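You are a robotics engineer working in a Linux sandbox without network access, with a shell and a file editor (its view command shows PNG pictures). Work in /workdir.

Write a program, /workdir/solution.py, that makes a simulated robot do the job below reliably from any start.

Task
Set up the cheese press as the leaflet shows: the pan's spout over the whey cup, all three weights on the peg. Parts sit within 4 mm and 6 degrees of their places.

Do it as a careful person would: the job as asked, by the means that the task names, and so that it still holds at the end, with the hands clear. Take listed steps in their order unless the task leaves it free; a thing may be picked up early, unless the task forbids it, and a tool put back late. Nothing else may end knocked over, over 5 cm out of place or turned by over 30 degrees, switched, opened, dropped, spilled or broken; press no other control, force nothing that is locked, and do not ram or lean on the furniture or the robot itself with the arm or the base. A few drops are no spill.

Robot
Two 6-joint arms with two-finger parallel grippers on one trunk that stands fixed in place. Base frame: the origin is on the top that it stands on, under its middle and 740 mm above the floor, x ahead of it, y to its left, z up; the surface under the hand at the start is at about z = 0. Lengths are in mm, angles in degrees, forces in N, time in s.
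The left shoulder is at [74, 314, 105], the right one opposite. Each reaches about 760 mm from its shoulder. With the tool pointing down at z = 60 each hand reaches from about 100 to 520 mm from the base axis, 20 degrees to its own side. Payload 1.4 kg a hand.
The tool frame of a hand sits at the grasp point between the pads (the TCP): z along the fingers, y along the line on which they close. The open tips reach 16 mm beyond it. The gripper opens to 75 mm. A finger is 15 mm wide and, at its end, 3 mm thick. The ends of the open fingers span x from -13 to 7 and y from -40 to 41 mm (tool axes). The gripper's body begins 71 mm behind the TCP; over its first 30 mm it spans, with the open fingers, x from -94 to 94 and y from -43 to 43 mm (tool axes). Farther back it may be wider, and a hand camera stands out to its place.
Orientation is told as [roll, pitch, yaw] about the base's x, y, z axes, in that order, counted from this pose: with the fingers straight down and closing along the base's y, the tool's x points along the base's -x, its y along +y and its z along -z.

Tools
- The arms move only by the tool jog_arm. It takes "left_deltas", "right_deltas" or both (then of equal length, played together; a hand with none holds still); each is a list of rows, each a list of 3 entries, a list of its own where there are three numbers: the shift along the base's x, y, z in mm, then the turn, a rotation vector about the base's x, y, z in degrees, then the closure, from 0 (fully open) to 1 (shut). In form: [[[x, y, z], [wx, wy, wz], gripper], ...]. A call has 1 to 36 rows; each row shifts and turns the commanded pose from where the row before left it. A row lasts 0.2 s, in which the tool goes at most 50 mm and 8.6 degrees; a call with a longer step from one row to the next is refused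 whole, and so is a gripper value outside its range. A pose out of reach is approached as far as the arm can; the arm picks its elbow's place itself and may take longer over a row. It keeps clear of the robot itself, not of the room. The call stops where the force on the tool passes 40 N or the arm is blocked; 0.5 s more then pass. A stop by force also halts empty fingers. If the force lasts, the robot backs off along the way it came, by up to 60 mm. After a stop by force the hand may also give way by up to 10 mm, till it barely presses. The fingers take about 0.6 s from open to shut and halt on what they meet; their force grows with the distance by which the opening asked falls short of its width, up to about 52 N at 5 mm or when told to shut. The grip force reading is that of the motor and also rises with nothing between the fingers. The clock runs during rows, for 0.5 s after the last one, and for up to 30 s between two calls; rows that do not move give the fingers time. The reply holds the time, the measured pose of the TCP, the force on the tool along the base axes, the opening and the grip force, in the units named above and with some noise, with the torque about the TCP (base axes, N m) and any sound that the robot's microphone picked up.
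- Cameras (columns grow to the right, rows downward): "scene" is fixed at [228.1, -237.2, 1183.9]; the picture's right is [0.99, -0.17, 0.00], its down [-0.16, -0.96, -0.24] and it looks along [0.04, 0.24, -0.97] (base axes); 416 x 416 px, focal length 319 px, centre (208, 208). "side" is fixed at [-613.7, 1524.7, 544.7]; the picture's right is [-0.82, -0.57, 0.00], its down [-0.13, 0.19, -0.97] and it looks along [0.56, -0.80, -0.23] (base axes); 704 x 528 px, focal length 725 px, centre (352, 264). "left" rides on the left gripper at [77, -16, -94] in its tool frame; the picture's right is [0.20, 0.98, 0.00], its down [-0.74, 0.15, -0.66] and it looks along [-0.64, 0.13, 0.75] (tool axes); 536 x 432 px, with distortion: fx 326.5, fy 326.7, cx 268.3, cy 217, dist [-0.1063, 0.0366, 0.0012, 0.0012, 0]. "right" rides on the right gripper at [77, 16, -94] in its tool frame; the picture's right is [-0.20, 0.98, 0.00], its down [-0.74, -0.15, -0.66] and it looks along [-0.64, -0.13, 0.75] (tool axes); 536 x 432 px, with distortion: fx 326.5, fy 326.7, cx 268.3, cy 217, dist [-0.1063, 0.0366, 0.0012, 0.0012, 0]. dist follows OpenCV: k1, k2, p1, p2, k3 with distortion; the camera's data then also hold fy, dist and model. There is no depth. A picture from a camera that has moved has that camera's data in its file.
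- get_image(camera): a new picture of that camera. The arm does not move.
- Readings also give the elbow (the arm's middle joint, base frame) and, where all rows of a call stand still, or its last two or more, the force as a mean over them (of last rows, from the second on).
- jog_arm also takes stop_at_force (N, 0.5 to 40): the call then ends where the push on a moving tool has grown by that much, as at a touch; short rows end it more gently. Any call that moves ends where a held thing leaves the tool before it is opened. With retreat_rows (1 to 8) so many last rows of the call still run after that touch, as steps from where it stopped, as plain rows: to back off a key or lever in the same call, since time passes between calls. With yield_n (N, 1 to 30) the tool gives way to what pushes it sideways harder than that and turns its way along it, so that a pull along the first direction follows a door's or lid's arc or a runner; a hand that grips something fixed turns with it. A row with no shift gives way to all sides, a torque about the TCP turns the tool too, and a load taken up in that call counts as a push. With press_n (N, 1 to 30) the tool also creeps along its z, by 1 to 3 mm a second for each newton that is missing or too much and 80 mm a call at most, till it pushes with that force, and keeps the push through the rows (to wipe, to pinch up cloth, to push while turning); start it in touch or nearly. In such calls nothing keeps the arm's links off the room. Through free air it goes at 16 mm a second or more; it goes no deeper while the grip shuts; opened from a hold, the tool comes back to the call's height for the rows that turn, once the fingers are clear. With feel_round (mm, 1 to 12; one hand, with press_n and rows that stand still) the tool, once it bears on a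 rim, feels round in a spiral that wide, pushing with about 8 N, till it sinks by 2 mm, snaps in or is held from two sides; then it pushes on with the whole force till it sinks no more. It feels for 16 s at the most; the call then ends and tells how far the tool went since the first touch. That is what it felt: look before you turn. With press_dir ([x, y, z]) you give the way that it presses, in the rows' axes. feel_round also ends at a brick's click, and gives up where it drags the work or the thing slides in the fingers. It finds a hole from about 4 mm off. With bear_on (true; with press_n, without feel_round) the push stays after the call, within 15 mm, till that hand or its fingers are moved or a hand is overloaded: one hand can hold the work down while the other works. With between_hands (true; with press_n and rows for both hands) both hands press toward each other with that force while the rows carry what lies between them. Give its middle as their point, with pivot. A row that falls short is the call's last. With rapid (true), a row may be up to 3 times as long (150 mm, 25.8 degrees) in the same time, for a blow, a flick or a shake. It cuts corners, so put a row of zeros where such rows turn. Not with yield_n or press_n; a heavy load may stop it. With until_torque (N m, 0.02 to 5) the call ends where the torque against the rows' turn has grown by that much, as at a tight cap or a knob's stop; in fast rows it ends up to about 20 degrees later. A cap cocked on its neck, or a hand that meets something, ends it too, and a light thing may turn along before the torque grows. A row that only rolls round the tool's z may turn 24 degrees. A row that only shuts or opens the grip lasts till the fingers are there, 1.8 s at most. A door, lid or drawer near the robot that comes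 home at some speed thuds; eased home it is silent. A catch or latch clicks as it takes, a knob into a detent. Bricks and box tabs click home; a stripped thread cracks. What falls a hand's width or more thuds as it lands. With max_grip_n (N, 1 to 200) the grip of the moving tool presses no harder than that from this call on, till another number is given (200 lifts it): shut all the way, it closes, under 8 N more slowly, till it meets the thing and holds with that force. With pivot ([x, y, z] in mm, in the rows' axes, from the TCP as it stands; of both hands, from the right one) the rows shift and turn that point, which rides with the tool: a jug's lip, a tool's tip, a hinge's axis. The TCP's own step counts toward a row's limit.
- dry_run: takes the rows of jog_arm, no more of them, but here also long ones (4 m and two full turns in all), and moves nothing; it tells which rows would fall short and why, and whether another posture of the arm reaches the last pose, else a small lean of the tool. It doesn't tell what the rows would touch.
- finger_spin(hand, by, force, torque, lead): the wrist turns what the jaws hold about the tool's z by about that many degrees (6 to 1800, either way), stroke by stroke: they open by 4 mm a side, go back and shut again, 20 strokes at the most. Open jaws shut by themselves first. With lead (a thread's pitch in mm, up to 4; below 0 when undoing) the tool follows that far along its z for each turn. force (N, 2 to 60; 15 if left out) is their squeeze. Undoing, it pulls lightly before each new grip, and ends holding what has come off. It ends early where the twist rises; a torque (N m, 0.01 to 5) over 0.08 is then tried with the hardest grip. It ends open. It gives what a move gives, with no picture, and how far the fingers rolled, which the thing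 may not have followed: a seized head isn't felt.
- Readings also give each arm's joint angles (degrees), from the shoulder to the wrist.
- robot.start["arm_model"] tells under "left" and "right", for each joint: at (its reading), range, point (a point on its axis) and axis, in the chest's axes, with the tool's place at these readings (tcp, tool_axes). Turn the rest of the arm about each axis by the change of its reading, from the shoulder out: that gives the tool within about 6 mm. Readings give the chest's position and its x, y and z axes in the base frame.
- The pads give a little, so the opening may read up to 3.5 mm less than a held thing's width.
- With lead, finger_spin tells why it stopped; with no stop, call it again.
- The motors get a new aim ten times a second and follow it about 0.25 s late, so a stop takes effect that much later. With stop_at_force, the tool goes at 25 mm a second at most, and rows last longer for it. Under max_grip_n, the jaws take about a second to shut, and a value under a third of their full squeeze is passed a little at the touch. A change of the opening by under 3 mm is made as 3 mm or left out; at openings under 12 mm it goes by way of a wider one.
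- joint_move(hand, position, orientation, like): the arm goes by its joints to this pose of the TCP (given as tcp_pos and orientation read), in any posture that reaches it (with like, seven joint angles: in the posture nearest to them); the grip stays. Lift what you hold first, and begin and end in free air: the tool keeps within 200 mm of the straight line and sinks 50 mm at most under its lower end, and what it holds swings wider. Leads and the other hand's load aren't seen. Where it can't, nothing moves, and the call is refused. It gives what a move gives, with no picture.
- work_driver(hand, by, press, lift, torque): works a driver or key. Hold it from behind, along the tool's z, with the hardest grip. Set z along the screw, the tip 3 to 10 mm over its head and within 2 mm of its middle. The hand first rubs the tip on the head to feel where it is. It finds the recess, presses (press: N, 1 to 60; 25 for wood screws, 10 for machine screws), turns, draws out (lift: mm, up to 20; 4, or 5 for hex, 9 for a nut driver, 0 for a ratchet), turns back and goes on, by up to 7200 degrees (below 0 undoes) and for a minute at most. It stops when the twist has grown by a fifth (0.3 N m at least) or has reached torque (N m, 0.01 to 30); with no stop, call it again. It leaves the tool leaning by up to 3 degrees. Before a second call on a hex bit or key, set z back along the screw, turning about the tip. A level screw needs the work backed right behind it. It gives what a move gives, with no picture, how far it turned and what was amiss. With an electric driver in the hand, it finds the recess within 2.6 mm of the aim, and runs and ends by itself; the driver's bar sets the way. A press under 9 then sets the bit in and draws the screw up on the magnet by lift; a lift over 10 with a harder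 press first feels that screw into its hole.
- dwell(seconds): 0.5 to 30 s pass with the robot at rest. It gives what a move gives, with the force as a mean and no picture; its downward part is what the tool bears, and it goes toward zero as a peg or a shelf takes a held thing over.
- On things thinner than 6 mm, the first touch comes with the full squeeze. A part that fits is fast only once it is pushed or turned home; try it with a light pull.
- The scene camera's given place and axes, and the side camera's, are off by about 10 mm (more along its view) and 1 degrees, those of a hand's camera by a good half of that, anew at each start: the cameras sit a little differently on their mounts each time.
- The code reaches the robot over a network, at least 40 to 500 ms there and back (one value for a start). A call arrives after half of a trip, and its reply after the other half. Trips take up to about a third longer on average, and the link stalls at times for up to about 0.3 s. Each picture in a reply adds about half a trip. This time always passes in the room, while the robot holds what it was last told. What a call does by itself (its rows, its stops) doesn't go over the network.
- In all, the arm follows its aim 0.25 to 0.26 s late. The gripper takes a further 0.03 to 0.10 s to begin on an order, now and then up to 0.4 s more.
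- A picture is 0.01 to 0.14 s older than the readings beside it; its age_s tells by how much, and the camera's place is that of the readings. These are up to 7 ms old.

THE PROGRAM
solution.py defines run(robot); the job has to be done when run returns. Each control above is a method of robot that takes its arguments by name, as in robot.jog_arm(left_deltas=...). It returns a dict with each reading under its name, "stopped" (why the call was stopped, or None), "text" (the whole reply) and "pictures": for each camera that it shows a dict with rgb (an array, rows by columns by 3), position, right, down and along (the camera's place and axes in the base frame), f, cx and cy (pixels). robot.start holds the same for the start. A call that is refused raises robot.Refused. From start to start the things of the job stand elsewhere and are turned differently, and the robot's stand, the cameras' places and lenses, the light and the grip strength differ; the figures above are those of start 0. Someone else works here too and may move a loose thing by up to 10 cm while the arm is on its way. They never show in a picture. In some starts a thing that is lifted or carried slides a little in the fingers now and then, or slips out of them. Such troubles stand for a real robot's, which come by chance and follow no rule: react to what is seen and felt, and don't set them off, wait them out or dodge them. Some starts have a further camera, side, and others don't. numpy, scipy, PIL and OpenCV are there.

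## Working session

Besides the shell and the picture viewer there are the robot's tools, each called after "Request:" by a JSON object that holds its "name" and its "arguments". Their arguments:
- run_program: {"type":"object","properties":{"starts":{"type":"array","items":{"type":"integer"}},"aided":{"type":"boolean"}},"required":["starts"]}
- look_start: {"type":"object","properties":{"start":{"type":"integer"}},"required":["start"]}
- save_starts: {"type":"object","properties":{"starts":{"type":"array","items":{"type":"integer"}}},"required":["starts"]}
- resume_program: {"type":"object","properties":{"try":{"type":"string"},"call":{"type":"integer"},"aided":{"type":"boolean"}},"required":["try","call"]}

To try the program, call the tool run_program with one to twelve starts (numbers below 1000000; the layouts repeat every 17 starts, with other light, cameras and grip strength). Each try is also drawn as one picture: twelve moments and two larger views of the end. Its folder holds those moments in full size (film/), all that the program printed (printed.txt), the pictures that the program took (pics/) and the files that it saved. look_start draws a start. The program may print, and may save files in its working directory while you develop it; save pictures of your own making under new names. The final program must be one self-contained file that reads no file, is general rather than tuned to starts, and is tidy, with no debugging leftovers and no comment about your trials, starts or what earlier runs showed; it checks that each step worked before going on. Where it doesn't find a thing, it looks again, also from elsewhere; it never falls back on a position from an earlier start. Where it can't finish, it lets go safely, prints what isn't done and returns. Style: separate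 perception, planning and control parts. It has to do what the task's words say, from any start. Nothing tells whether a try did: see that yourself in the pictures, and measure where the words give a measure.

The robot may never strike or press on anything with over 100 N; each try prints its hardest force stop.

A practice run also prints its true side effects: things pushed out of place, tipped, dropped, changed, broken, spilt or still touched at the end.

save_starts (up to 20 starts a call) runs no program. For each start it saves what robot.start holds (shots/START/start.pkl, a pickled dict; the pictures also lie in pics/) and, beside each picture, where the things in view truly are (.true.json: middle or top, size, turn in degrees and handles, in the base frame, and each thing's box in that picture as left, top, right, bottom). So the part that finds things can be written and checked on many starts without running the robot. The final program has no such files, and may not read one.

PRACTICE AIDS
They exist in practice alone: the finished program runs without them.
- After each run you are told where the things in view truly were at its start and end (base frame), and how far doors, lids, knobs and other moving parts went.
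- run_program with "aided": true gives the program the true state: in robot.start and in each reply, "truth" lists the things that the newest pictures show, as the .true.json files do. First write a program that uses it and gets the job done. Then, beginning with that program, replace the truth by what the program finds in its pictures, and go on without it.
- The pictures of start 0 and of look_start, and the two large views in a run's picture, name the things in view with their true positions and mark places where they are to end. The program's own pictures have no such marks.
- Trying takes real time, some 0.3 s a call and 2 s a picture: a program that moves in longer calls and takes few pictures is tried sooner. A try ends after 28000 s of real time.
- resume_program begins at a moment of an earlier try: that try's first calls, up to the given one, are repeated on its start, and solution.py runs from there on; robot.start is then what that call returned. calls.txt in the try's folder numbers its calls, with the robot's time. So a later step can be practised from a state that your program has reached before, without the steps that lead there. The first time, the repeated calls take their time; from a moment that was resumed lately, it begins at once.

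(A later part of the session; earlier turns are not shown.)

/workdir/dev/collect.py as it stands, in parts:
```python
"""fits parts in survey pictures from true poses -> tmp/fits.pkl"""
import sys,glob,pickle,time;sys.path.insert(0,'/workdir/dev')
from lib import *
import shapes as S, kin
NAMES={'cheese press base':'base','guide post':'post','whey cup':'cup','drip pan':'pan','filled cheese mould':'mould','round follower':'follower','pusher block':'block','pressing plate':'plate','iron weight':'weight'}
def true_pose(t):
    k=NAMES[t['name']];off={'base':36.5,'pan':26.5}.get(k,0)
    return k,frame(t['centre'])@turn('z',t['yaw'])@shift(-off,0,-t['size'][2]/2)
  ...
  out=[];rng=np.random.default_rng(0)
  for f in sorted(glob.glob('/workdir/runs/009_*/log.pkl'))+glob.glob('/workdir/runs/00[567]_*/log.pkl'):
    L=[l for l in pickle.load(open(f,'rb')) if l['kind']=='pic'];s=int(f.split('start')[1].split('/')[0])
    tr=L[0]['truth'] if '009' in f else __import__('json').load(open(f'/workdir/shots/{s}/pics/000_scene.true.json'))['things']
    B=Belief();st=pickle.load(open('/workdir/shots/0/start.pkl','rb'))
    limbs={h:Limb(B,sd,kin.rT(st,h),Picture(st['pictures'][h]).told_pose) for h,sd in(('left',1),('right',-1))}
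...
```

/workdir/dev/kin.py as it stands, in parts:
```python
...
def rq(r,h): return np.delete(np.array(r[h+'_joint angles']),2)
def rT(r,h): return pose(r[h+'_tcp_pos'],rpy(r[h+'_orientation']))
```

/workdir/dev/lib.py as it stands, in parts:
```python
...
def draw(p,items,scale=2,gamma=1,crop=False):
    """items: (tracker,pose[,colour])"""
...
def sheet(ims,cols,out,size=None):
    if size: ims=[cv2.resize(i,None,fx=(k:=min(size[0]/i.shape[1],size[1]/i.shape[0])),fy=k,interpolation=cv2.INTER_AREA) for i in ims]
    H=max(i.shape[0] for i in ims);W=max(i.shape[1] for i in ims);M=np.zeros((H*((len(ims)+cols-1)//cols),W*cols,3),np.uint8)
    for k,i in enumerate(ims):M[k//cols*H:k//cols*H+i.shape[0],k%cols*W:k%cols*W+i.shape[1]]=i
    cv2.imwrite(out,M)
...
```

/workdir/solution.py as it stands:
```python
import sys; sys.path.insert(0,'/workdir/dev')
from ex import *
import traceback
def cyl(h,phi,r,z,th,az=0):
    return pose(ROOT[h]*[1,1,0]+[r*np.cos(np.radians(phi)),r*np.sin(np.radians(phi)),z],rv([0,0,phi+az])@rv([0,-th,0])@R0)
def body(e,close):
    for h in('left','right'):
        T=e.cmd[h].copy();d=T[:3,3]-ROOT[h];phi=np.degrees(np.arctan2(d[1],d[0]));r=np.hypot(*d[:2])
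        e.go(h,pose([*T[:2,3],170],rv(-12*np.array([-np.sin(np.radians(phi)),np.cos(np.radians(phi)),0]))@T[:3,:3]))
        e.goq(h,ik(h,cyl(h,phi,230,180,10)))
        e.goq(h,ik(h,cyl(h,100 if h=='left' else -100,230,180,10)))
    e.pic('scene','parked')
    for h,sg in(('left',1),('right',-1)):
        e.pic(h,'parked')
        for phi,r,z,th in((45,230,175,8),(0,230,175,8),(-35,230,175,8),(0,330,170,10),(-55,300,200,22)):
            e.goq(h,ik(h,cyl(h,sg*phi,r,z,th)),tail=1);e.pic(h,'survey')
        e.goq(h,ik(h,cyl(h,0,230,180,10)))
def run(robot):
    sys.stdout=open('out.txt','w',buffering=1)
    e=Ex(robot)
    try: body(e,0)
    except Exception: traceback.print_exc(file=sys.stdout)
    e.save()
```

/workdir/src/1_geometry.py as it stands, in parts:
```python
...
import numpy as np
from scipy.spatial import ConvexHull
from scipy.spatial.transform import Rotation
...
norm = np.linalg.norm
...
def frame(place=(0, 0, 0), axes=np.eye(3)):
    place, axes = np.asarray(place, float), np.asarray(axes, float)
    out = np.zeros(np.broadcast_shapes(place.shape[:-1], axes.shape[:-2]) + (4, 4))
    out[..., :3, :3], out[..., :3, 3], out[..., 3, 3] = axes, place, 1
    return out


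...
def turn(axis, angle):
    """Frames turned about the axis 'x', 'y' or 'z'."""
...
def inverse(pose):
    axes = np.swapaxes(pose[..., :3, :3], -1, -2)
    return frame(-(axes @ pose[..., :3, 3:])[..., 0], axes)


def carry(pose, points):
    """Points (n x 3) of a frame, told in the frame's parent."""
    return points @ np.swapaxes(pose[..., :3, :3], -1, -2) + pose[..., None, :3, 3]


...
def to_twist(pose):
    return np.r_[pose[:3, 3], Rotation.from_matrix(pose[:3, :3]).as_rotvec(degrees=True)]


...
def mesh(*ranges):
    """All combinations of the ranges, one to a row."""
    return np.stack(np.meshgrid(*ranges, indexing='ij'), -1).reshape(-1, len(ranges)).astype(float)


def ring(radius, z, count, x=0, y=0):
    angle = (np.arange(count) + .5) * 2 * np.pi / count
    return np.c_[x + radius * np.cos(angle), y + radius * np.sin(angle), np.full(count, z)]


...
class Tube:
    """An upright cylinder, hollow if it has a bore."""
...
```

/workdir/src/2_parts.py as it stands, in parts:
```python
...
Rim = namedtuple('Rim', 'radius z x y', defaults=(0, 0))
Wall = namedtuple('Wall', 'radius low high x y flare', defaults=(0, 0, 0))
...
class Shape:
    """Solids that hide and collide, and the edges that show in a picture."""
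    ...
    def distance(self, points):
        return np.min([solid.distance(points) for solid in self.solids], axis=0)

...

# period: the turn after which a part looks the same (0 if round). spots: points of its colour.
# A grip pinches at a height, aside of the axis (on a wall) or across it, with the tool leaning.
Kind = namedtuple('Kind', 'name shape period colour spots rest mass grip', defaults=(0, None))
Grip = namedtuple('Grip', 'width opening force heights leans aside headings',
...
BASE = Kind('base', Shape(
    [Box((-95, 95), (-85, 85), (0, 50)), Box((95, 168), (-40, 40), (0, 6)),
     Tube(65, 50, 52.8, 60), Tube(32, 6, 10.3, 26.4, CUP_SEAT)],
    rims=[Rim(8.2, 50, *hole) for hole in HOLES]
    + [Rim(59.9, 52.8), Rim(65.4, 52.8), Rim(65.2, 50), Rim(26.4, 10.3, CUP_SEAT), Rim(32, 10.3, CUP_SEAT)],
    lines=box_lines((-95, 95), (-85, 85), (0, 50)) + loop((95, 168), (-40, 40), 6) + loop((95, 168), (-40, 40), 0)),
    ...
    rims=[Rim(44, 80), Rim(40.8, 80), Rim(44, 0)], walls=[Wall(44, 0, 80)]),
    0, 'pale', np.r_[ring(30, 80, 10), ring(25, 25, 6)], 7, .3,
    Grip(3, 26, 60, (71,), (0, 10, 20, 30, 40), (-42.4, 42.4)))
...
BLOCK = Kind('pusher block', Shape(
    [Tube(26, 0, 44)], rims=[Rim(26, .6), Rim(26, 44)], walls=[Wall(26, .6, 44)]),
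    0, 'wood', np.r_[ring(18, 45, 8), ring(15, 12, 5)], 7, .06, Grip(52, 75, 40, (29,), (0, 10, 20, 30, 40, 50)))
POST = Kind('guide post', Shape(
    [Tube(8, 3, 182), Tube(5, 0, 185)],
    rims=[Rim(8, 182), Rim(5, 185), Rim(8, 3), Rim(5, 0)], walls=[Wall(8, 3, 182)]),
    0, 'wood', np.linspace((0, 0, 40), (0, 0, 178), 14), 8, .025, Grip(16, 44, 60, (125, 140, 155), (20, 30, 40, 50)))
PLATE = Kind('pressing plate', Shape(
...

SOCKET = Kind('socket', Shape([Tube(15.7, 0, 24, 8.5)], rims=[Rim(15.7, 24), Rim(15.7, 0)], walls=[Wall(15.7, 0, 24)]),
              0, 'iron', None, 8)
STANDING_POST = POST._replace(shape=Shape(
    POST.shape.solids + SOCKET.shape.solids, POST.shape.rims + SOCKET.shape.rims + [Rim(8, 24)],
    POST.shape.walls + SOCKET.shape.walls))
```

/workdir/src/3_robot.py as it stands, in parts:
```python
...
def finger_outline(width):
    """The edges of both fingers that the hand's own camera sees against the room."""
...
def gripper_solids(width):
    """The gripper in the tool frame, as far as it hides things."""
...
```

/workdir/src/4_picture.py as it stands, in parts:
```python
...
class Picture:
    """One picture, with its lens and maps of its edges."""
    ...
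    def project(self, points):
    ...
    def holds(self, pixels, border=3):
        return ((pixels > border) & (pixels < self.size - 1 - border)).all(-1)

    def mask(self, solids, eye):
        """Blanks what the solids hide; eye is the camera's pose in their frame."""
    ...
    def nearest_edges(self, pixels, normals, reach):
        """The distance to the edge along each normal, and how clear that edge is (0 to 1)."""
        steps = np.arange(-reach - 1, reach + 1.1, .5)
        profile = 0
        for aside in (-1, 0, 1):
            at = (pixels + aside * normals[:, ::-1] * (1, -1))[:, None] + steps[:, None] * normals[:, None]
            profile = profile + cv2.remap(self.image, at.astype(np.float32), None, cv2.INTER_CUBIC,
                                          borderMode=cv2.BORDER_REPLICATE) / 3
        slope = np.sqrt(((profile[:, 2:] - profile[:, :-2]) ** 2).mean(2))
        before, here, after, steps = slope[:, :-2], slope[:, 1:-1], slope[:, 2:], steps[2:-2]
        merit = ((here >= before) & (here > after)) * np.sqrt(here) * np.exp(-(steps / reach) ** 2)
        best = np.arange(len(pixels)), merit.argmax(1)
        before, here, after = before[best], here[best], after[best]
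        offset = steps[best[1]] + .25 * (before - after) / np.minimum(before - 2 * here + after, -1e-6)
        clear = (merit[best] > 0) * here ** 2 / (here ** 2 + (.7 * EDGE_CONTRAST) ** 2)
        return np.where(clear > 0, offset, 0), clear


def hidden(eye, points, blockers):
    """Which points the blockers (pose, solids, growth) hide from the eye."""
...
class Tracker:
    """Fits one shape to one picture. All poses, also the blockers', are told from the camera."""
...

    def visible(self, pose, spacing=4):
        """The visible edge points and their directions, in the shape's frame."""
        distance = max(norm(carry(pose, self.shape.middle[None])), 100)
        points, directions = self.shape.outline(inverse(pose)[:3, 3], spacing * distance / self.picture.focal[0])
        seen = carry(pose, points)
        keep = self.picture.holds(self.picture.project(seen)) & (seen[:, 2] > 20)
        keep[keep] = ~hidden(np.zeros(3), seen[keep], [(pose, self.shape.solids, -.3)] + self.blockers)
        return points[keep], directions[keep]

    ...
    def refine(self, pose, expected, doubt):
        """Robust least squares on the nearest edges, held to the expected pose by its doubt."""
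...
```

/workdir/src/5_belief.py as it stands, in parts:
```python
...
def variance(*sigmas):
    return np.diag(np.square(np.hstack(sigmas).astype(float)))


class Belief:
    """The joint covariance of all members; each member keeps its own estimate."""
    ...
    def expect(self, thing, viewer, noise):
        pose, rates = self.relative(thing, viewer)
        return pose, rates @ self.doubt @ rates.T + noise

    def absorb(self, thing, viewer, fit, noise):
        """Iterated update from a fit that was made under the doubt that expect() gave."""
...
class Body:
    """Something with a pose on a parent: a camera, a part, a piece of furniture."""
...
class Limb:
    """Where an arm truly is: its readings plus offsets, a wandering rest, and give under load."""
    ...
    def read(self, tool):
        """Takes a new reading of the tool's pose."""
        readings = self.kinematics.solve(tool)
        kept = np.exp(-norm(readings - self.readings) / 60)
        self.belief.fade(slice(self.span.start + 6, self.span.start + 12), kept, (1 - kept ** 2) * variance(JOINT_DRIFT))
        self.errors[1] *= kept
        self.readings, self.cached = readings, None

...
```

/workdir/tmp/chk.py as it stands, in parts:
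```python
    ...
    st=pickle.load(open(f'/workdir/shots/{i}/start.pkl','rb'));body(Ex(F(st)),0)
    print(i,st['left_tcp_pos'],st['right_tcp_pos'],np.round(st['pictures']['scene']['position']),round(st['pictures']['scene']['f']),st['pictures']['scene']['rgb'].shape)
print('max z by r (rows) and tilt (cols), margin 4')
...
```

View /workdir/tmp/a.png

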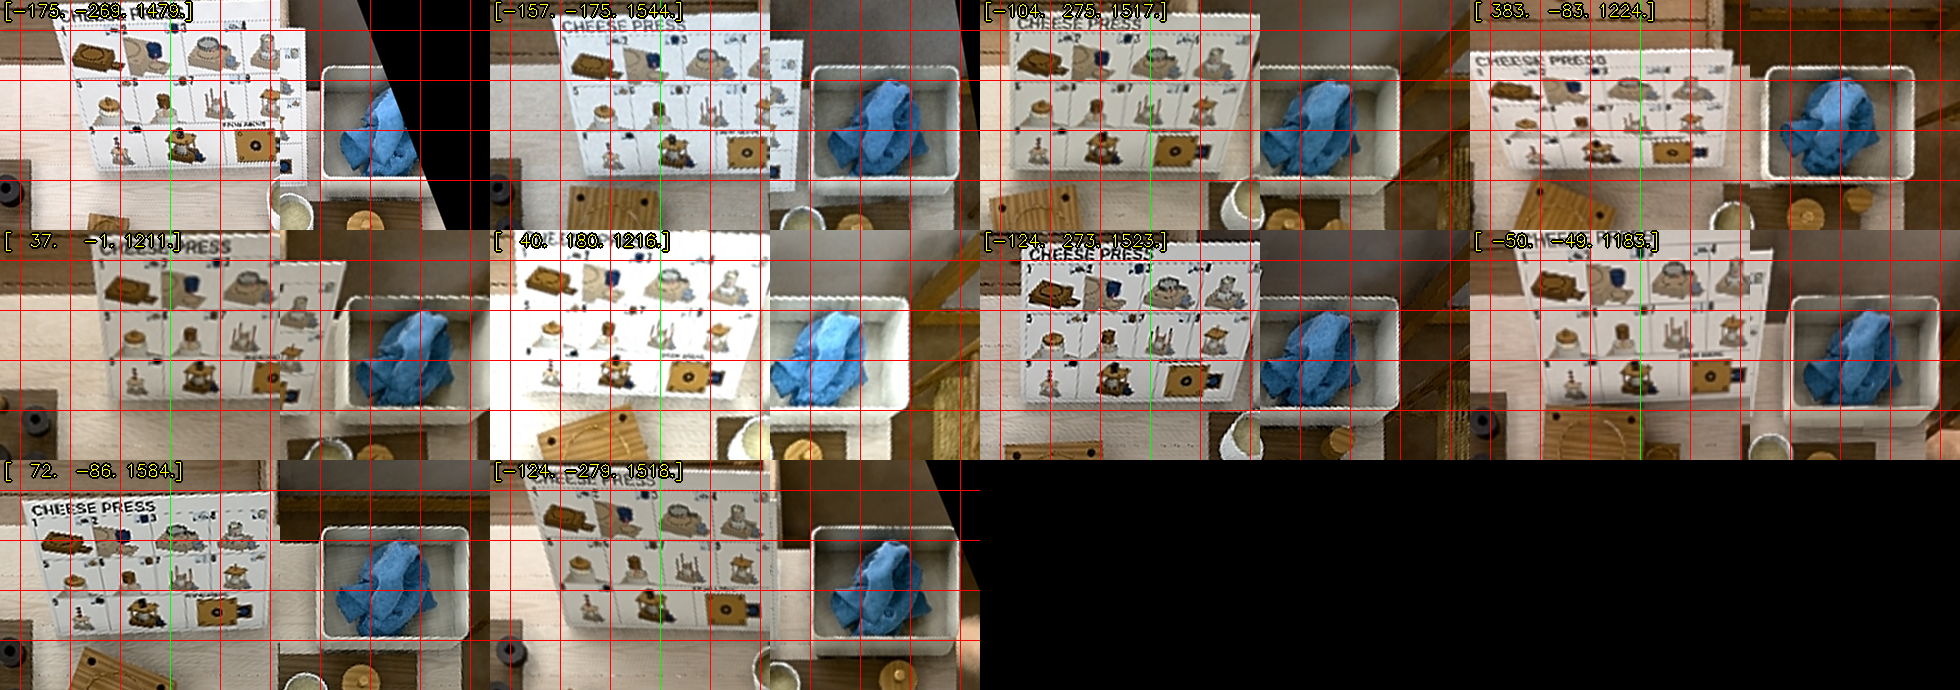

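```bash
cd /workdir; cat > src/6_sight.py <<'E'
# ======================================================================================
# Perception: finding parts and keeping track of them
# ======================================================================================

FIT_NOISE = variance([.25] * 3, [.15] * 3)
GOOD_FIT = .5
TABLE_AREA = ((110, 540), (-620, 700))
# Ramps (from 0 at the first value to 1 at the second) of brightness and of warmth.
COLOURS = {'wood': (((70, 105),), ((.25, .42),)),
           'blue': ((), ((-.05, -.25),)),
           'steel': (((45, 75),), ((.45, .3), (-.25, -.1))),
           'pale': (((95, 130),), ((.48, .35), (-.25, -.1))),
           'iron': (((150, 80),), ((.5, .3), (-.35, -.2)))}


def colour_map(picture, colour):
    """How well each pixel suits a colour, from 0 to 1."""
    brightness = picture.image.max(2)
    warmth = (picture.image[..., 0] - picture.image[..., 2]) / (brightness + 10)
    out = np.ones_like(brightness)
    for values, ramps in zip((brightness, warmth), COLOURS[colour]):
        for zero, one in ramps:
            out *= np.clip((values - zero) / (one - zero), 0, 1)
    return out


def colour_score(picture, colours, points):
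    """The mean of a colour map over each set of points; what can't be seen counts as undecided."""
    pixels = picture.project(points)
    x, y = np.moveaxis(np.clip(np.rint(pixels), 0, picture.size - 1).astype(int), -1, 0)
    seen = picture.holds(pixels, 0) * picture.free[y, x] * (points[..., 2] > 20)
    return (seen * colours[y, x] + (1 - seen) * .45).mean(-1)


def scan(picture, camera, kind, area):
    """Likely poses of an upright part in an area of the table, best first."""
    places = mesh(*(np.arange(low, high, 4) for low, high in area), [kind.rest])
    view = inverse(camera)
    colour = colour_score(picture, colour_map(picture, kind.colour), carry(view, places[:, None] + kind.spots))
    places, colour = places[colour > .6], colour[colour > .6]
    if not len(places):
        return []
    pixel = np.median(norm(places - camera[:3, 3], axis=1)) / picture.focal[0]
    slack = min(SLACKS, key=lambda s: abs(s * pixel - 5))

    def edge_score(at, points, directions):
        some = np.unique(np.linspace(0, len(points) - 1, 110).astype(int))
        seen = carry(view, at[:, None] + points[some])
        normals = picture.normals(seen[len(seen) // 2], directions[some] @ view[:3, :3].T)[1]
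        return picture.edge_score(picture.project(seen), normals, slack)

    def outline(shape, eye):
        points, directions = shape.outline(eye, max(3 * pixel, 4))
        keep = ~hidden(eye, points, [(np.eye(4), shape.solids, -.3)])
        return points[keep], directions[keep]

    core = Shape(kind.shape.solids, [r for r in kind.shape.rims if r.x == r.y == 0], kind.shape.walls)
    score, yaw = np.zeros(len(places)), np.zeros(len(places))
    cells = np.unique(places[:, :2] // (30 * pixel + 10), axis=0, return_inverse=True)[1].ravel()
    for cell in range(cells.max() + 1):
        at = places[cells == cell]
        score[cells == cell] = edge_score(at, *outline(core, camera[:3, 3] - at.mean(0)))
    if kind.period:
        keep = np.argsort(-score - colour)[:400]
        places, colour, yaws = places[keep], colour[keep], np.arange(0, kind.period, 4)
        points, directions = outline(kind.shape, np.array([0, 0, 2000.]))
        scores = np.array([edge_score(places, carry(t, points), carry(t, directions)) for t in turn('z', yaws)])
        score, yaw = scores.max(0), yaws[scores.argmax(0)]
    found = []
    for i in np.argsort(-score - .4 * colour)[:600]:
        if all(norm(places[i] - pose[:3, 3]) > 16 for pose in found):
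            found.append(frame(places[i]) @ turn('z', yaw[i]))
    return found


class Thing(Body):
    """A part in the room."""

    def __init__(self, belief, kind):
        super().__init__(belief, None, np.eye(4), np.zeros((6, 6)))
        self.kind, self.shape, self.located = kind, kind.shape, False


def resting_doubt(kind, across, yaw):
    """A part lies on the table or on a board, or aslant on a board's edge."""
    if kind.name == BASE.name:
        return variance(across, across, .1, .03, .03, yaw)
    if kind.name == POST.name:
        return variance(across, across, .5, 1, 1, .1)
    slant = min(6., 250 / kind.shape.reach)
    return variance(across, across, 3, slant, slant, yaw if kind.period else .1)


class World:
    """All that is known of the robot and the parts."""

    def __init__(self, start):
        self.belief, self.random = Belief(), np.random.default_rng(0)
        told = {name: Picture(start['pictures'][name]).told_pose for name in ('scene', 'left', 'right')}
        self.limbs = {hand: Limb(self.belief, side, read_tool(start, hand), told[hand])
                      for hand, side in (('left', 1), ('right', -1))}
        self.cameras = {hand: limb.camera for hand, limb in self.limbs.items()}
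        self.cameras['scene'] = Body(self.belief, None, told['scene'], variance(7, 7, 13, .7, .7, .7))
        self.things = []

    def add(self, kind):
        self.things.append(Thing(self.belief, kind))
        return self.things[-1]

    def located(self):
        return [thing for thing in self.things if thing.located]

    def develop(self, name, data):
        """A picture from the named camera, with the hand's own gripper blanked."""
        picture = Picture(data)
        picture.camera, picture.limb = self.cameras[name], self.limbs.get(name)
        if picture.limb:
            picture.limb.read(picture.told_pose @ inverse(picture.limb.told_mount))
            picture.mask(gripper_solids(picture.limb.width), picture.camera.local)
        return picture

    def tracker(self, picture, thing):
        blockers = [(other.pose(), other.shape.solids, 0) for other in self.located() if other is not thing]
        for limb in self.limbs.values():
            blockers += limb.blockers()[:1 if limb is picture.limb else None]
        view = inverse(picture.camera.pose())
        return Tracker(picture, thing.shape, [(view @ pose, solids, grow) for pose, solids, grow in blockers])

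    def calibrate(self, picture):
        """Finds the hand camera's true place from the open fingers. Returns whether they were seen."""
        limb, free = picture.limb, picture.free
        picture.free, picture.maps = np.ones_like(free), {}
        expected, doubt = self.belief.expect(limb, picture.camera, FIT_NOISE)
        fit = Tracker(picture, finger_outline(limb.width)).fit(expected, doubt, self.random)
        if fit.quality > .65:
            self.belief.absorb(limb, picture.camera, fit, FIT_NOISE)
        picture.mask(gripper_solids(limb.width), picture.camera.local)
        return fit.quality > .65

    def try_fit(self, picture, thing):
        expected, doubt = self.belief.expect(thing, picture.camera, FIT_NOISE)
        return self.tracker(picture, thing).fit(expected, doubt, self.random)

    def measure(self, picture, thing, least=25):
        """Fits a thing near where it is believed to be, and learns from it if the fit is good."""
        fit = self.try_fit(picture, thing)
        good = fit.quality > GOOD_FIT and fit.points >= least
        if good:
            self.belief.absorb(thing, picture.camera, fit, FIT_NOISE)
        return good

    def is_free(self, thing, pose):
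        """Whether the thing could stand at the pose without sharing its room with another."""
        for other in self.located():
            if other is not thing and other.parent is not thing and other is not thing.parent:
                if other.shape.distance(carry(inverse(other.pose()) @ pose, thing.kind.spots)).min() < 1:
                    return False
                if norm(carry(pose, thing.shape.middle[None]) - carry(other.pose(), other.shape.middle[None])) < 25:
                    return False
        return True

    def find(self, picture, thing, area, poses=None):
        """Searches an area for a thing, wherever it was thought to be. Returns whether it is there."""
        camera, colours, best = picture.camera.pose(), colour_map(picture, thing.kind.colour), (0, None)
        poses = scan(picture, camera, thing.kind, area) if poses is None else poses
        for pose in [pose for pose in poses[:40] if self.is_free(thing, pose)][:6]:
            thing.put(None, pose, resting_doubt(thing.kind, 5, 3))
            fit = self.try_fit(picture, thing)
            colour = colour_score(picture, colours, carry(fit.pose, thing.kind.spots))
            merit = fit.quality * colour * (fit.points >= 20)
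            if merit > best[0] and self.is_free(thing, camera @ fit.pose):
                best = merit, pose, fit
            self.log.append((merit, fit.quality, colour, pose[:3, 3]))
        thing.located = best[0] > .42
        if thing.located:
            _, pose, fit = best
            thing.put(None, pose, resting_doubt(thing.kind, 60, 20))
            expected, doubt = self.belief.expect(thing, picture.camera, FIT_NOISE)
            self.belief.absorb(thing, picture.camera, self.tracker(picture, thing).refine(fit.pose, expected, doubt), FIT_NOISE)
        return thing.located


def read_tool(reply, hand):
    axes = Rotation.from_euler('xyz', reply[hand + '_orientation'], degrees=True).as_matrix()
    return frame(reply[hand + '_tcp_pos'], axes) @ FINGERS_DOWN


E
cat > dev/findtest.py <<'E'
import sys,glob,pickle,time;sys.path.insert(0,'/workdir/dev')
from collect import *
KK={'base':BASE,'plate':PLATE,'mould':MOULD,'pan':PAN,'follower':FOLLOWER,'cup':CUP,'post':STANDING_POST,'block':BLOCK,'weight':WEIGHT}
st=pickle.load(open('/workdir/shots/0/start.pkl','rb'));ims=[]
for f in sorted(glob.glob('/workdir/runs/009_*/log.pkl')):
    L=pickle.load(open(f,'rb'));l=[l for l in L if l['kind']=='pic'][0];st['pictures']['scene']=l['pic'];W=World(st);t0=time.time()
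    for h in W.limbs: W.limbs[h].read(read_tool(l['r'],h))
    p=W.develop('scene',l['pic']);tr=[true_pose(t) for t in l['truth'] if t['name'] in NAMES];line=[]
    for k,kind in KK.items():
        poses=scan(p,p.camera.pose(),kind,TABLE_AREA)
        for i in range({'post':4,'weight':3}.get(k,1)):
            W.log=[];t=W.add(kind);ok=W.find(p,t,TABLE_AREA,poses);lg=sorted(W.log,key=lambda x:-x[0])
            T=min([T for kk,T in tr if kk==k],key=lambda T:norm(T[:3,3]-t.pose()[:3,3]));e=norm(T[:3,3]-t.pose()[:3,3]);dy=(to_twist(inverse(T)@t.pose())[5]+kind.period/2)%kind.period-kind.period/2 if kind.period else 0
            wrong=max([x[0] for x in lg if min(norm(T[:2,3]-x[3][:2]) for kk,T in tr if kk==k)>45] or [0])
            line.append(f"{k[:3]} {lg[0][0]*100 if lg else 0:.0f}/{wrong*100:.0f}"+('' if ok and e<35 and abs(dy)<6 else f' BAD({ok},{e:.0f},{dy:.0f})'))
    print(f[-15:-8],f'{time.time()-t0:.0f}s',' '.join(line))
    p.raw=l['pic']['rgb'];ims.append(draw(p,[(W.tracker(p,t),inverse(p.camera.pose())@t.pose()) for t in W.located()],2,1,True))
sheet(ims,4,'/workdir/tmp/a.png',(490,420))
E
python3 dev/findtest.py
```

```text
start34 13s bas 81/53 pla 82/45 mou 82/53 pan 73/56 fol 82/53 cup 81/0 pos 83/0 pos 83/61 pos 83/61 pos 76/61 blo 77/77 BAD(True,518,0) wei 91/0 wei 88/0 wei 85/0
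start36 12s bas 75/45 pla 81/81 mou 61/45 pan 71/43 fol 85/0 cup 72/0 pos 79/59 BAD(True,36,0) pos 72/64 pos 68/56 pos 67/59 blo 0/0 BAD(False,252,0) wei 84/0 wei 82/0 wei 76/0
start37 12s bas 78/47 pla 92/0 mou 78/77 pan 71/47 fol 85/45 cup 79/65 pos 79/50 pos 75/55 pos 75/59 pos 71/60 blo 0/0 BAD(False,394,0) wei 93/0 wei 88/0 wei 86/0
start39 10s bas 75/55 pla 86/0 mou 50/50 BAD(True,472,0) pan 76/53 fol 87/36 cup 77/68 pos 72/59 pos 76/59 pos 71/63 pos 64/63 blo 0/0 BAD(False,270,0) wei 63/30 wei 43/34 wei 34/34 BAD(False,677,0)
start41 9s bas 77/47 pla 87/0 mou 46/45 pan 78/54 fol 78/0 cup 84/0 pos 76/61 pos 73/63 pos 73/61 pos 73/62 blo 0/0 BAD(False,10,0) wei 87/0 wei 81/0 wei 79/0
start42 13s bas 82/54 pla 90/0 mou 88/56 pan 78/51 fol 88/59 cup 82/0 pos 78/0 pos 77/58 pos 74/60 pos 73/61 blo 0/0 BAD(False,227,0) wei 90/0 wei 90/0 wei 87/0
start43 8s bas 82/82 pla 92/0 mou 76/45 pan 71/50 fol 86/0 cup 81/0 pos 87/34 pos 78/64 pos 71/64 pos 70/63 blo 0/0 BAD(False,143,0) wei 93/0 wei 89/0 wei 85/0
start44 8s bas 77/47 pla 85/0 mou 63/52 pan 75/47 fol 79/0 cup 58/0 pos 75/0 pos 74/0 pos 76/44 pos 72/52 blo 0/0 BAD(False,1125,0) wei 88/0 wei 85/0 wei 73/0
start46 8s bas 75/53 pla 94/0 mou 80/49 pan 79/56 fol 87/44 cup 79/67 pos 81/66 pos 81/63 pos 77/68 pos 74/67 blo 0/0 BAD(False,443,0) wei 90/37 wei 88/37 wei 75/37
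start50 8s bas 76/45 pla 77/48 mou 56/52 pan 78/55 fol 82/0 cup 73/0 pos 77/60 pos 76/60 pos 75/59 pos 76/59 blo 0/0 BAD(False,7,0) wei 91/0 wei 89/0 wei 87/0
```

```bash
cd /workdir; python3 - <<'E'
s=open('src/4_picture.py').read()
a=s.index("        profile = 0\n");b=s.index("        before, here, after, steps =")
s=s[:a]+'''        at = pixels[:, None] + steps[:, None] * normals[:, None]
        left, middle, right = (cv2.remap(self.image, (at + aside * normals[:, None, ::-1] * (1, -1)).astype(np.float32),
                                         None, cv2.INTER_CUBIC, borderMode=cv2.BORDER_REPLICATE) for aside in (-1, 0, 1))
        profile = (left + middle + right) / 3
        slope = np.sqrt(((profile[:, 2:] - profile[:, :-2]) ** 2).mean(2))
        square = np.maximum(slope ** 2 - ((left - right)[:, 1:-1] ** 2).mean(2), 0)[:, 1:-1]
'''+s[b:]
s=s.replace("* np.sqrt(here) * np.exp","* square ** .25 * np.exp")
s=s.replace("clear = (merit[best] > 0) * here ** 2 / (here","clear = (merit[best] > 0) * square[best] / (here")
open('src/4_picture.py','w').write(s)

s=open('src/2_parts.py').read()
s=s.replace("'name shape period colour spots rest mass grip'","'name shape period spots rest mass grip'").replace("spots: points of its colour.","spots: points by their colours.")
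import re
s=re.sub(r"'(wood|blue|steel|iron)', (np\.r_\[.*?\]|ring\(18, 40, 10\)),",r"{'\1': \2},",s)
s=s.replace("'pale', np.r_[ring(30, 80, 10), ring(25, 25, 6)],","{'pale': np.r_[ring(36, 80, 10), ring(25, 25, 6)], 'curd': ring(20, 58, 8)},")
s=s.replace("'wood', np.linspace((0, 0, 40), (0, 0, 178), 14),","{'wood': np.linspace((0, 0, 40), (0, 0, 178), 14)},")
s=s.replace("0, 'iron', None, 8)","0, {'dark': ring(14, 3, 8)}, 8)")
s=s.replace("POST._replace(shape=Shape(","POST._replace(spots={**POST.spots, **SOCKET.spots}, shape=Shape(")
open('src/2_parts.py','w').write(s)

s=open('src/6_sight.py').read()
a=s.index("# Ramps");b=s.index("    places, colour = places[colour > .6]")
s=s[:a]+'''# Ramps, from 0 at the first value to 1 at the second, of brightness, warmth and greenness.
COLOURS = {'wood': [(0, 70, 105), (1, .25, .42)],
           'blue': [(1, -.05, -.25)],
           'steel': [(0, 45, 75), (1, .45, .3), (1, -.25, -.1)],
           'pale': [(0, 80, 120), (1, .5, .38), (1, -.25, -.1)],
           'curd': [(0, 70, 110), (1, .55, .42), (2, .025, .06)],
           'iron': [(0, 170, 110), (1, .5, .3), (1, -.35, -.2)],
           'dark': [(0, 160, 110)]}


def colour_score(picture, poses, spots):
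    """How well the colours suit a part at each pose (told from the camera); unseen spots are undecided."""
    score = 1
    for colour, points in spots.items():
        points = carry(poses, points)
        pixels = picture.project(points)
        x, y = np.moveaxis(np.clip(np.rint(pixels), 0, picture.size - 1).astype(int), -1, 0)
        red, green, blue = np.moveaxis(picture.image[y, x], -1, 0)
        bright = np.maximum(np.maximum(red, green), blue)
        values = bright, (red - blue) / (bright + 10), (green - (red + blue) / 2) / (bright + 10)
        suits = np.prod([np.clip((values[i] - zero) / (one - zero), 0, 1) for i, zero, one in COLOURS[colour]], axis=0)
        seen = picture.holds(pixels, 0) * picture.free[y, x] * (points[..., 2] > 20)
        score = score * (seen * suits + (1 - seen) * .45).mean(-1)
    return score ** (1 / len(spots))


def scan(picture, camera, kind, places):
    """The places at which an upright part is likely, as poses, best first."""
    view = inverse(camera)
    colour = colour_score(picture, view @ frame(places), kind.spots)
'''+s[b:]
a=s.index("    def is_free");b=s.index("def read_tool")
s=s[:a]+'''    def vacant(self, picture, thing, poses):
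        """The poses at which the thing would show where no other thing is known to show."""
        eye, points = picture.camera.pose()[:3, 3], carry(poses, next(iter(thing.kind.spots.values()))[::2])
        rays = points.reshape(-1, 3) - eye
        beyond = eye + rays * (1 + 30 / norm(rays, axis=1, keepdims=True))
        others = [(other.pose(), other.shape.solids, 1) for other in self.located() if other is not thing]
        return hidden(eye, beyond, others).reshape(points.shape[:-1]).mean(-1) < .55

    def find(self, picture, thing, area):
        """Searches an area for a thing, wherever it was thought to be. Returns whether it is there."""
        camera, kind, best = picture.camera.pose(), thing.kind, (0,)
        places = mesh(*(np.arange(low, high, 4) for low, high in area), [kind.rest])
        places = places[colour_score(picture, inverse(camera) @ frame(places), kind.spots) > .6]
        for pose in scan(picture, camera, kind, places[self.vacant(picture, thing, frame(places))])[:6]:
            thing.put(None, pose, resting_doubt(kind, 5, 3))
            fit = self.try_fit(picture, thing)
            colour = colour_score(picture, fit.pose, kind.spots)
            merit = fit.quality * colour * (fit.points >= 20)
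            if merit > best[0] and self.vacant(picture, thing, camera @ fit.pose):
                best = merit, pose, fit
            self.log.append((merit, fit.quality, colour, (camera@fit.pose)[:3, 3]))
        thing.located = best[0] > .38
        if thing.located:
            _, pose, fit = best
            thing.put(None, pose, resting_doubt(kind, 60, 20))
            expected, doubt = self.belief.expect(thing, picture.camera, FIT_NOISE)
            fit = self.tracker(picture, thing).refine(fit.pose, expected, doubt)
            self.belief.absorb(thing, picture.camera, fit, FIT_NOISE)
        return thing.located


'''+s[b:]
s=s.replace("    places, colour = places[colour > .6], colour[colour > .6]\n","")
s=s.replace("""    view = inverse(camera)
    colour = colour_score(picture, view @ frame(places), kind.spots)
    if not len(places):
        return []
""","""    if not len(places):
        return []
    view = inverse(camera)
    colour = colour_score(picture, view @ frame(places), kind.spots)
""")
open('src/6_sight.py','w').write(s)
s=open('dev/findtest.py').read()
s=s.replace("        poses=scan(p,p.camera.pose(),kind,TABLE_AREA)\n","").replace("TABLE_AREA,poses)","TABLE_AREA)")
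open('dev/findtest.py','w').write(s)
E
python3 dev/findtest.py
```

```text
start34 18s bas 65/34 pla 74/29 mou 79/0 pan 59/30 fol 73/21 cup 73/0 pos 57/0 pos 55/0 pos 55/0 pos 53/19 blo 78/48 wei 86/0 wei 73/0 wei 72/0
start36 17s bas 56/30 pla 67/27 mou 69/0 pan 55/26 fol 66/39 cup 61/0 pos 52/0 pos 47/0 pos 53/34 pos 53/38 blo 0/0 BAD(False,961,0) wei 74/0 wei 69/0 wei 61/0
start37 16s bas 62/34 pla 82/0 mou 80/23 pan 56/29 fol 68/30 cup 68/26 pos 44/0 pos 45/27 pos 45/28 pos 45/45 BAD(True,295,0) blo 0/0 BAD(False,386,0) wei 84/0 wei 79/0 wei 73/0
start39 16s bas 58/37 pla 74/0 mou 66/0 pan 64/29 fol 73/55 cup 62/29 pos 43/43 BAD(True,394,0) pos 41/28 pos 33/27 BAD(False,762,0) pos 45/45 BAD(False,762,0) blo 0/0 BAD(False,119,0) wei 53/16 wei 30/20 BAD(False,9,0) wei 30/20 BAD(False,9,0)
start41 15s bas 63/33 pla 79/0 mou 61/16 pan 59/30 fol 67/47 cup 72/0 pos 51/38 pos 48/0 pos 42/35 pos 57/57 BAD(True,349,0) blo 0/0 BAD(False,990,0) wei 75/0 wei 64/0 wei 63/0
start42 16s bas 67/37 pla 82/0 mou 82/27 pan 66/19 fol 76/28 cup 68/22 pos 38/34 pos 36/34 BAD(False,1114,0) pos 38/34 BAD(False,1114,0) pos 37/34 BAD(False,1114,0) blo 0/0 BAD(False,272,0) wei 83/0 wei 76/0 wei 73/0
start43 15s bas 64/32 pla 83/0 mou 74/0 pan 60/28 fol 77/0 cup 75/0 pos 61/0 pos 53/20 pos 45/43 pos 57/45 blo 0/0 BAD(False,1039,0) wei 85/0 wei 79/28 wei 73/28
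start44 18s bas 63/34 pla 70/0 mou 78/0 pan 64/28 fol 60/21 cup 52/0 pos 52/0 pos 48/48 pos 48/48 BAD(True,389,0) pos 43/0 blo 0/0 BAD(False,966,0) wei 72/0 wei 69/0 wei 55/0
start46 18s bas 57/38 pla 85/0 mou 81/19 pan 70/30 fol 79/47 cup 62/37 pos 58/38 pos 65/65 BAD(True,279,0) pos 60/59 BAD(True,297,0) pos 49/39 blo 0/0 BAD(False,975,0) wei 82/26 wei 82/24 wei 63/26
start50 17s bas 61/29 pla 64/0 mou 69/0 pan 63/32 fol 69/53 cup 67/0 pos 48/0 pos 50/0 pos 50/28 pos 50/27 blo 34/0 BAD(False,951,0) wei 74/0 wei 74/0 wei 74/0
```

```bash
cd /workdir; python3 - <<'E'
s=open('src/2_parts.py').read()
a=s.index("SOCKET = Kind")
s=s[:a]+'''SOCKETS = np.arange(4) * 55.


def rack(xs, filled):
    """A row of sockets on a board, with or without posts in them."""
    solids = [Tube(15.7, 0, 24, 8.5, x) for x in xs] + [Tube(8, 0, 185, x=x) for x in xs if filled]
    rims = [Rim(r, z, x) for x in xs for r, z in ((15.7, 0), (15.7, 24), (8, 24)) + ((8, 183),) * filled]
    walls = [Wall(r, low, high, x) for x in xs for r, low, high in ((15.7, 0, 24),) + ((8, 24, 182),) * filled]
    return Shape(solids, rims, walls)


RACK = Kind('rack of posts', rack(SOCKETS, True), 360, {**POST.spots, 'dark': ring(14, 3, 8)}, 8)


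'''
open('src/2_parts.py','w').write(s)
s=open('src/4_picture.py').read()
s=s.replace('''    def visible(self, pose, spacing=4):''','''    def visible(self, pose):''')
s=s.replace('''        distance = max(norm(carry(pose, self.shape.middle[None])), 100)
        points, directions = self.shape.outline(inverse(pose)[:3, 3], spacing * distance / self.picture.focal[0])
''','''        pixel = max(norm(carry(pose, self.shape.middle[None])), 100) / self.picture.focal[0]
        step = np.clip(self.shape.reach / 10, 2 * pixel, 4 * pixel)
        points, directions = self.shape.outline(inverse(pose)[:3, 3], step)
''')
open('src/4_picture.py','w').write(s)
s=open('src/1_geometry.py').read()
s=s.replace("import ConvexHull","import ConvexHull, KDTree")
open('src/1_geometry.py','w').write(s)
s=open('src/6_sight.py').read()
s=s.replace("kind.shape.solids, [r for r in kind.shape.rims if r.x == r.y == 0], kind.shape.walls)",
"kind.shape.solids[:4], *([edge for edge in edges if edge.x == edge.y == 0]\n                                          for edges in (kind.shape.rims, kind.shape.walls)))")
s=s.replace("""    if kind.period:
        keep""","""    if kind is RACK:
        tree, merit, yaws = KDTree(places), np.r_[score + .2 * colour, 0], np.arange(0, 360, 1.5)
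        rows = carry(turn('z', yaws), np.outer(SOCKETS, (1, 0, 0)))
        scores = np.array([merit[tree.query(places[:, None] + row, distance_upper_bound=3)[1]].sum(1) for row in rows])
        score, yaw = scores.max(0), yaws[scores.argmax(0)]
    elif kind.period:
        keep""")
s=s.replace("""    if kind.name == POST.name:
        return variance(across, across, .5, 1, 1, .1)""","""    if kind is RACK:
        return variance(across, across, .5, .3, .3, yaw)""").replace("kind.name == BASE.name","kind is BASE")
open('src/6_sight.py','w').write(s)
s=open('dev/findtest.py').read()
s=s.replace("'post':STANDING_POST,'block':BLOCK,","'post':RACK,'block':BLOCK,").replace("'post':4,","")
open('dev/findtest.py','w').write(s)
E
python3 -m cProfile -s tottime dev/findtest.py | cut -c1-200 | head -28
```

```text
start34 15s bas 65/34 pla 74/29 mou 80/0 pan 57/31 fol 73/20 cup 77/0 pos 55/0 blo 81/44 wei 85/0 wei 79/0 wei 73/0
start36 12s bas 56/30 pla 68/28 mou 70/0 pan 53/26 fol 71/0 cup 60/15 pos 50/31 BAD(True,35,-1) blo 61/42 wei 70/23 wei 67/23 wei 63/22
start37 14s bas 62/34 pla 83/0 mou 79/20 pan 56/27 fol 73/28 cup 76/26 pos 49/0 blo 55/39 wei 84/0 wei 76/0 wei 77/0
start39 20s bas 57/36 pla 74/0 mou 67/0 pan 64/29 fol 74/47 cup 65/33 pos 44/26 BAD(True,8,-180) blo 59/42 wei 52/32 wei 34/34 BAD(False,673,0) wei 33/33 BAD(False,673,0)
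start41 20s bas 63/33 pla 78/0 mou 57/15 pan 65/30 fol 72/38 cup 75/0 pos 43/0 blo 57/41 wei 76/6 wei 63/6 wei 62/5
start42 18s bas 67/41 pla 78/0 mou 82/32 pan 63/0 fol 81/31 cup 71/0 pos 38/0 BAD(False,5,-177) blo 54/49 wei 78/0 wei 74/0 wei 71/0
start43 12s bas 64/32 pla 83/0 mou 76/0 pan 59/38 fol 81/0 cup 71/0 pos 50/0 BAD(True,11,-179) blo 62/46 wei 84/0 wei 79/0 wei 73/0
start44 12s bas 63/34 pla 70/0 mou 79/0 pan 64/28 fol 68/26 cup 52/0 pos 50/35 blo 63/49 wei 73/0 wei 68/0 wei 62/0
start46 17s bas 57/38 pla 85/0 mou 80/20 pan 65/30 fol 82/36 cup 74/36 pos 48/0 blo 58/40 wei 77/34 wei 75/32 wei 63/32
start50 18s bas 61/29 pla 64/0 mou 67/0 pan 64/32 fol 71/46 cup 66/0 pos 48/32 BAD(True,19,180) blo 44/27 wei 77/0 wei 75/0 wei 67/18
         20540115 function calls (20525424 primitive calls) in 161.545 seconds

   Ordered by: internal time

   ncalls  tottime  percall  cumtime  percall filename:lineno(function)
    31278   27.117    0.001   29.686    0.001 4_picture.py:25(project)
     2400   24.067    0.010   24.634    0.010 _kdtree.py:363(query)
   291535   12.418    0.000   12.418    0.000 {method 'reduce' of 'numpy.ufunc' objects}
   103309   10.958    0.000   11.331    0.000 1_geometry.py:57(carry)
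      875    8.158    0.009   24.877    0.028 6_sight.py:18(colour_score)
     6369    7.173    0.001   21.678    0.003 4_picture.py:70(edge_score)
    64372    4.931    0.000    8.461    0.000 1_geometry.py:149(blocks)
    44971    4.606    0.000    7.943    0.000 1_geometry.py:115(blocks)
    18347    4.343    0.000    4.343    0.000 _methods.py:98(_clip)
     9621    4.010    0.000    9.461    0.001 4_picture.py:40(holds)
   780144    2.579    0.000    4.721    0.000 _linalg.py:2623(norm)
    36790    2.404    0.000    2.485    0.000 shape_base.py:380(stack)
     4572    2.399    0.001   26.593    0.006 6_sight.py:43(edge_score)
```

```bash
cd /workdir; wc -l src/*
cat src/6_sight.py | sed -n 30,80p
```

```text
  165 src/1_geometry.py
  126 src/2_parts.py
  127 src/3_robot.py
  171 src/4_picture.py
  129 src/5_belief.py
  190 src/6_sight.py
  908 total
        score = score * (seen * suits + (1 - seen) * .45).mean(-1)
    return score ** (1 / len(spots))


def scan(picture, camera, kind, places):
    """The places at which an upright part is likely, as poses, best first."""
    if not len(places):
        return []
    view = inverse(camera)
    colour = colour_score(picture, view @ frame(places), kind.spots)
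    pixel = np.median(norm(places - camera[:3, 3], axis=1)) / picture.focal[0]
    slack = min(SLACKS, key=lambda s: abs(s * pixel - 5))

    def edge_score(at, points, directions):
        some = np.unique(np.linspace(0, len(points) - 1, 110).astype(int))
        seen = carry(view, at[:, None] + points[some])
        normals = picture.normals(seen[len(seen) // 2], directions[some] @ view[:3, :3].T)[1]
        return picture.edge_score(picture.project(seen), normals, slack)

    def outline(shape, eye):
        points, directions = shape.outline(eye, max(3 * pixel, 4))
        keep = ~hidden(eye, points, [(np.eye(4), shape.solids, -.3)])
        return points[keep], directions[keep]

    core = Shape(kind.shape.solids[:4], *([edge for edge in edges if edge.x == edge.y == 0]
                                          for edges in (kind.shape.rims, kind.shape.walls)))
    score, yaw = np.zeros(len(places)), np.zeros(len(places))
    cells = np.unique(places[:, :2] // (30 * pixel + 10), axis=0, return_inverse=True)[1].ravel()
    for cell in range(cells.max() + 1):
        at = places[cells == cell]
        score[cells == cell] = edge_score(at, *outline(core, camera[:3, 3] - at.mean(0)))
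    if kind is RACK:
        tree, merit, yaws = KDTree(places), np.r_[score + .2 * colour, 0], np.arange(0, 360, 1.5)
        rows = carry(turn('z', yaws), np.outer(SOCKETS, (1, 0, 0)))
        scores = np.array([merit[tree.query(places[:, None] + row, distance_upper_bound=3)[1]].sum(1) for row in rows])
        score, yaw = scores.max(0), yaws[scores.argmax(0)]
    elif kind.period:
        keep = np.argsort(-score - colour)[:400]
        places, colour, yaws = places[keep], colour[keep], np.arange(0, kind.period, 4)
        points, directions = outline(kind.shape, np.array([0, 0, 2000.]))
        scores = np.array([edge_score(places, carry(t, points), carry(t, directions)) for t in turn('z', yaws)])
        score, yaw = scores.max(0), yaws[scores.argmax(0)]
    found = []
    for i in np.argsort(-score - .4 * colour)[:600]:
        if all(norm(places[i] - pose[:3, 3]) > 16 for pose in found):
            found.append(frame(places[i]) @ turn('z', yaw[i]))
    return found


class Thing(Body):
    """A part in the room."""
```

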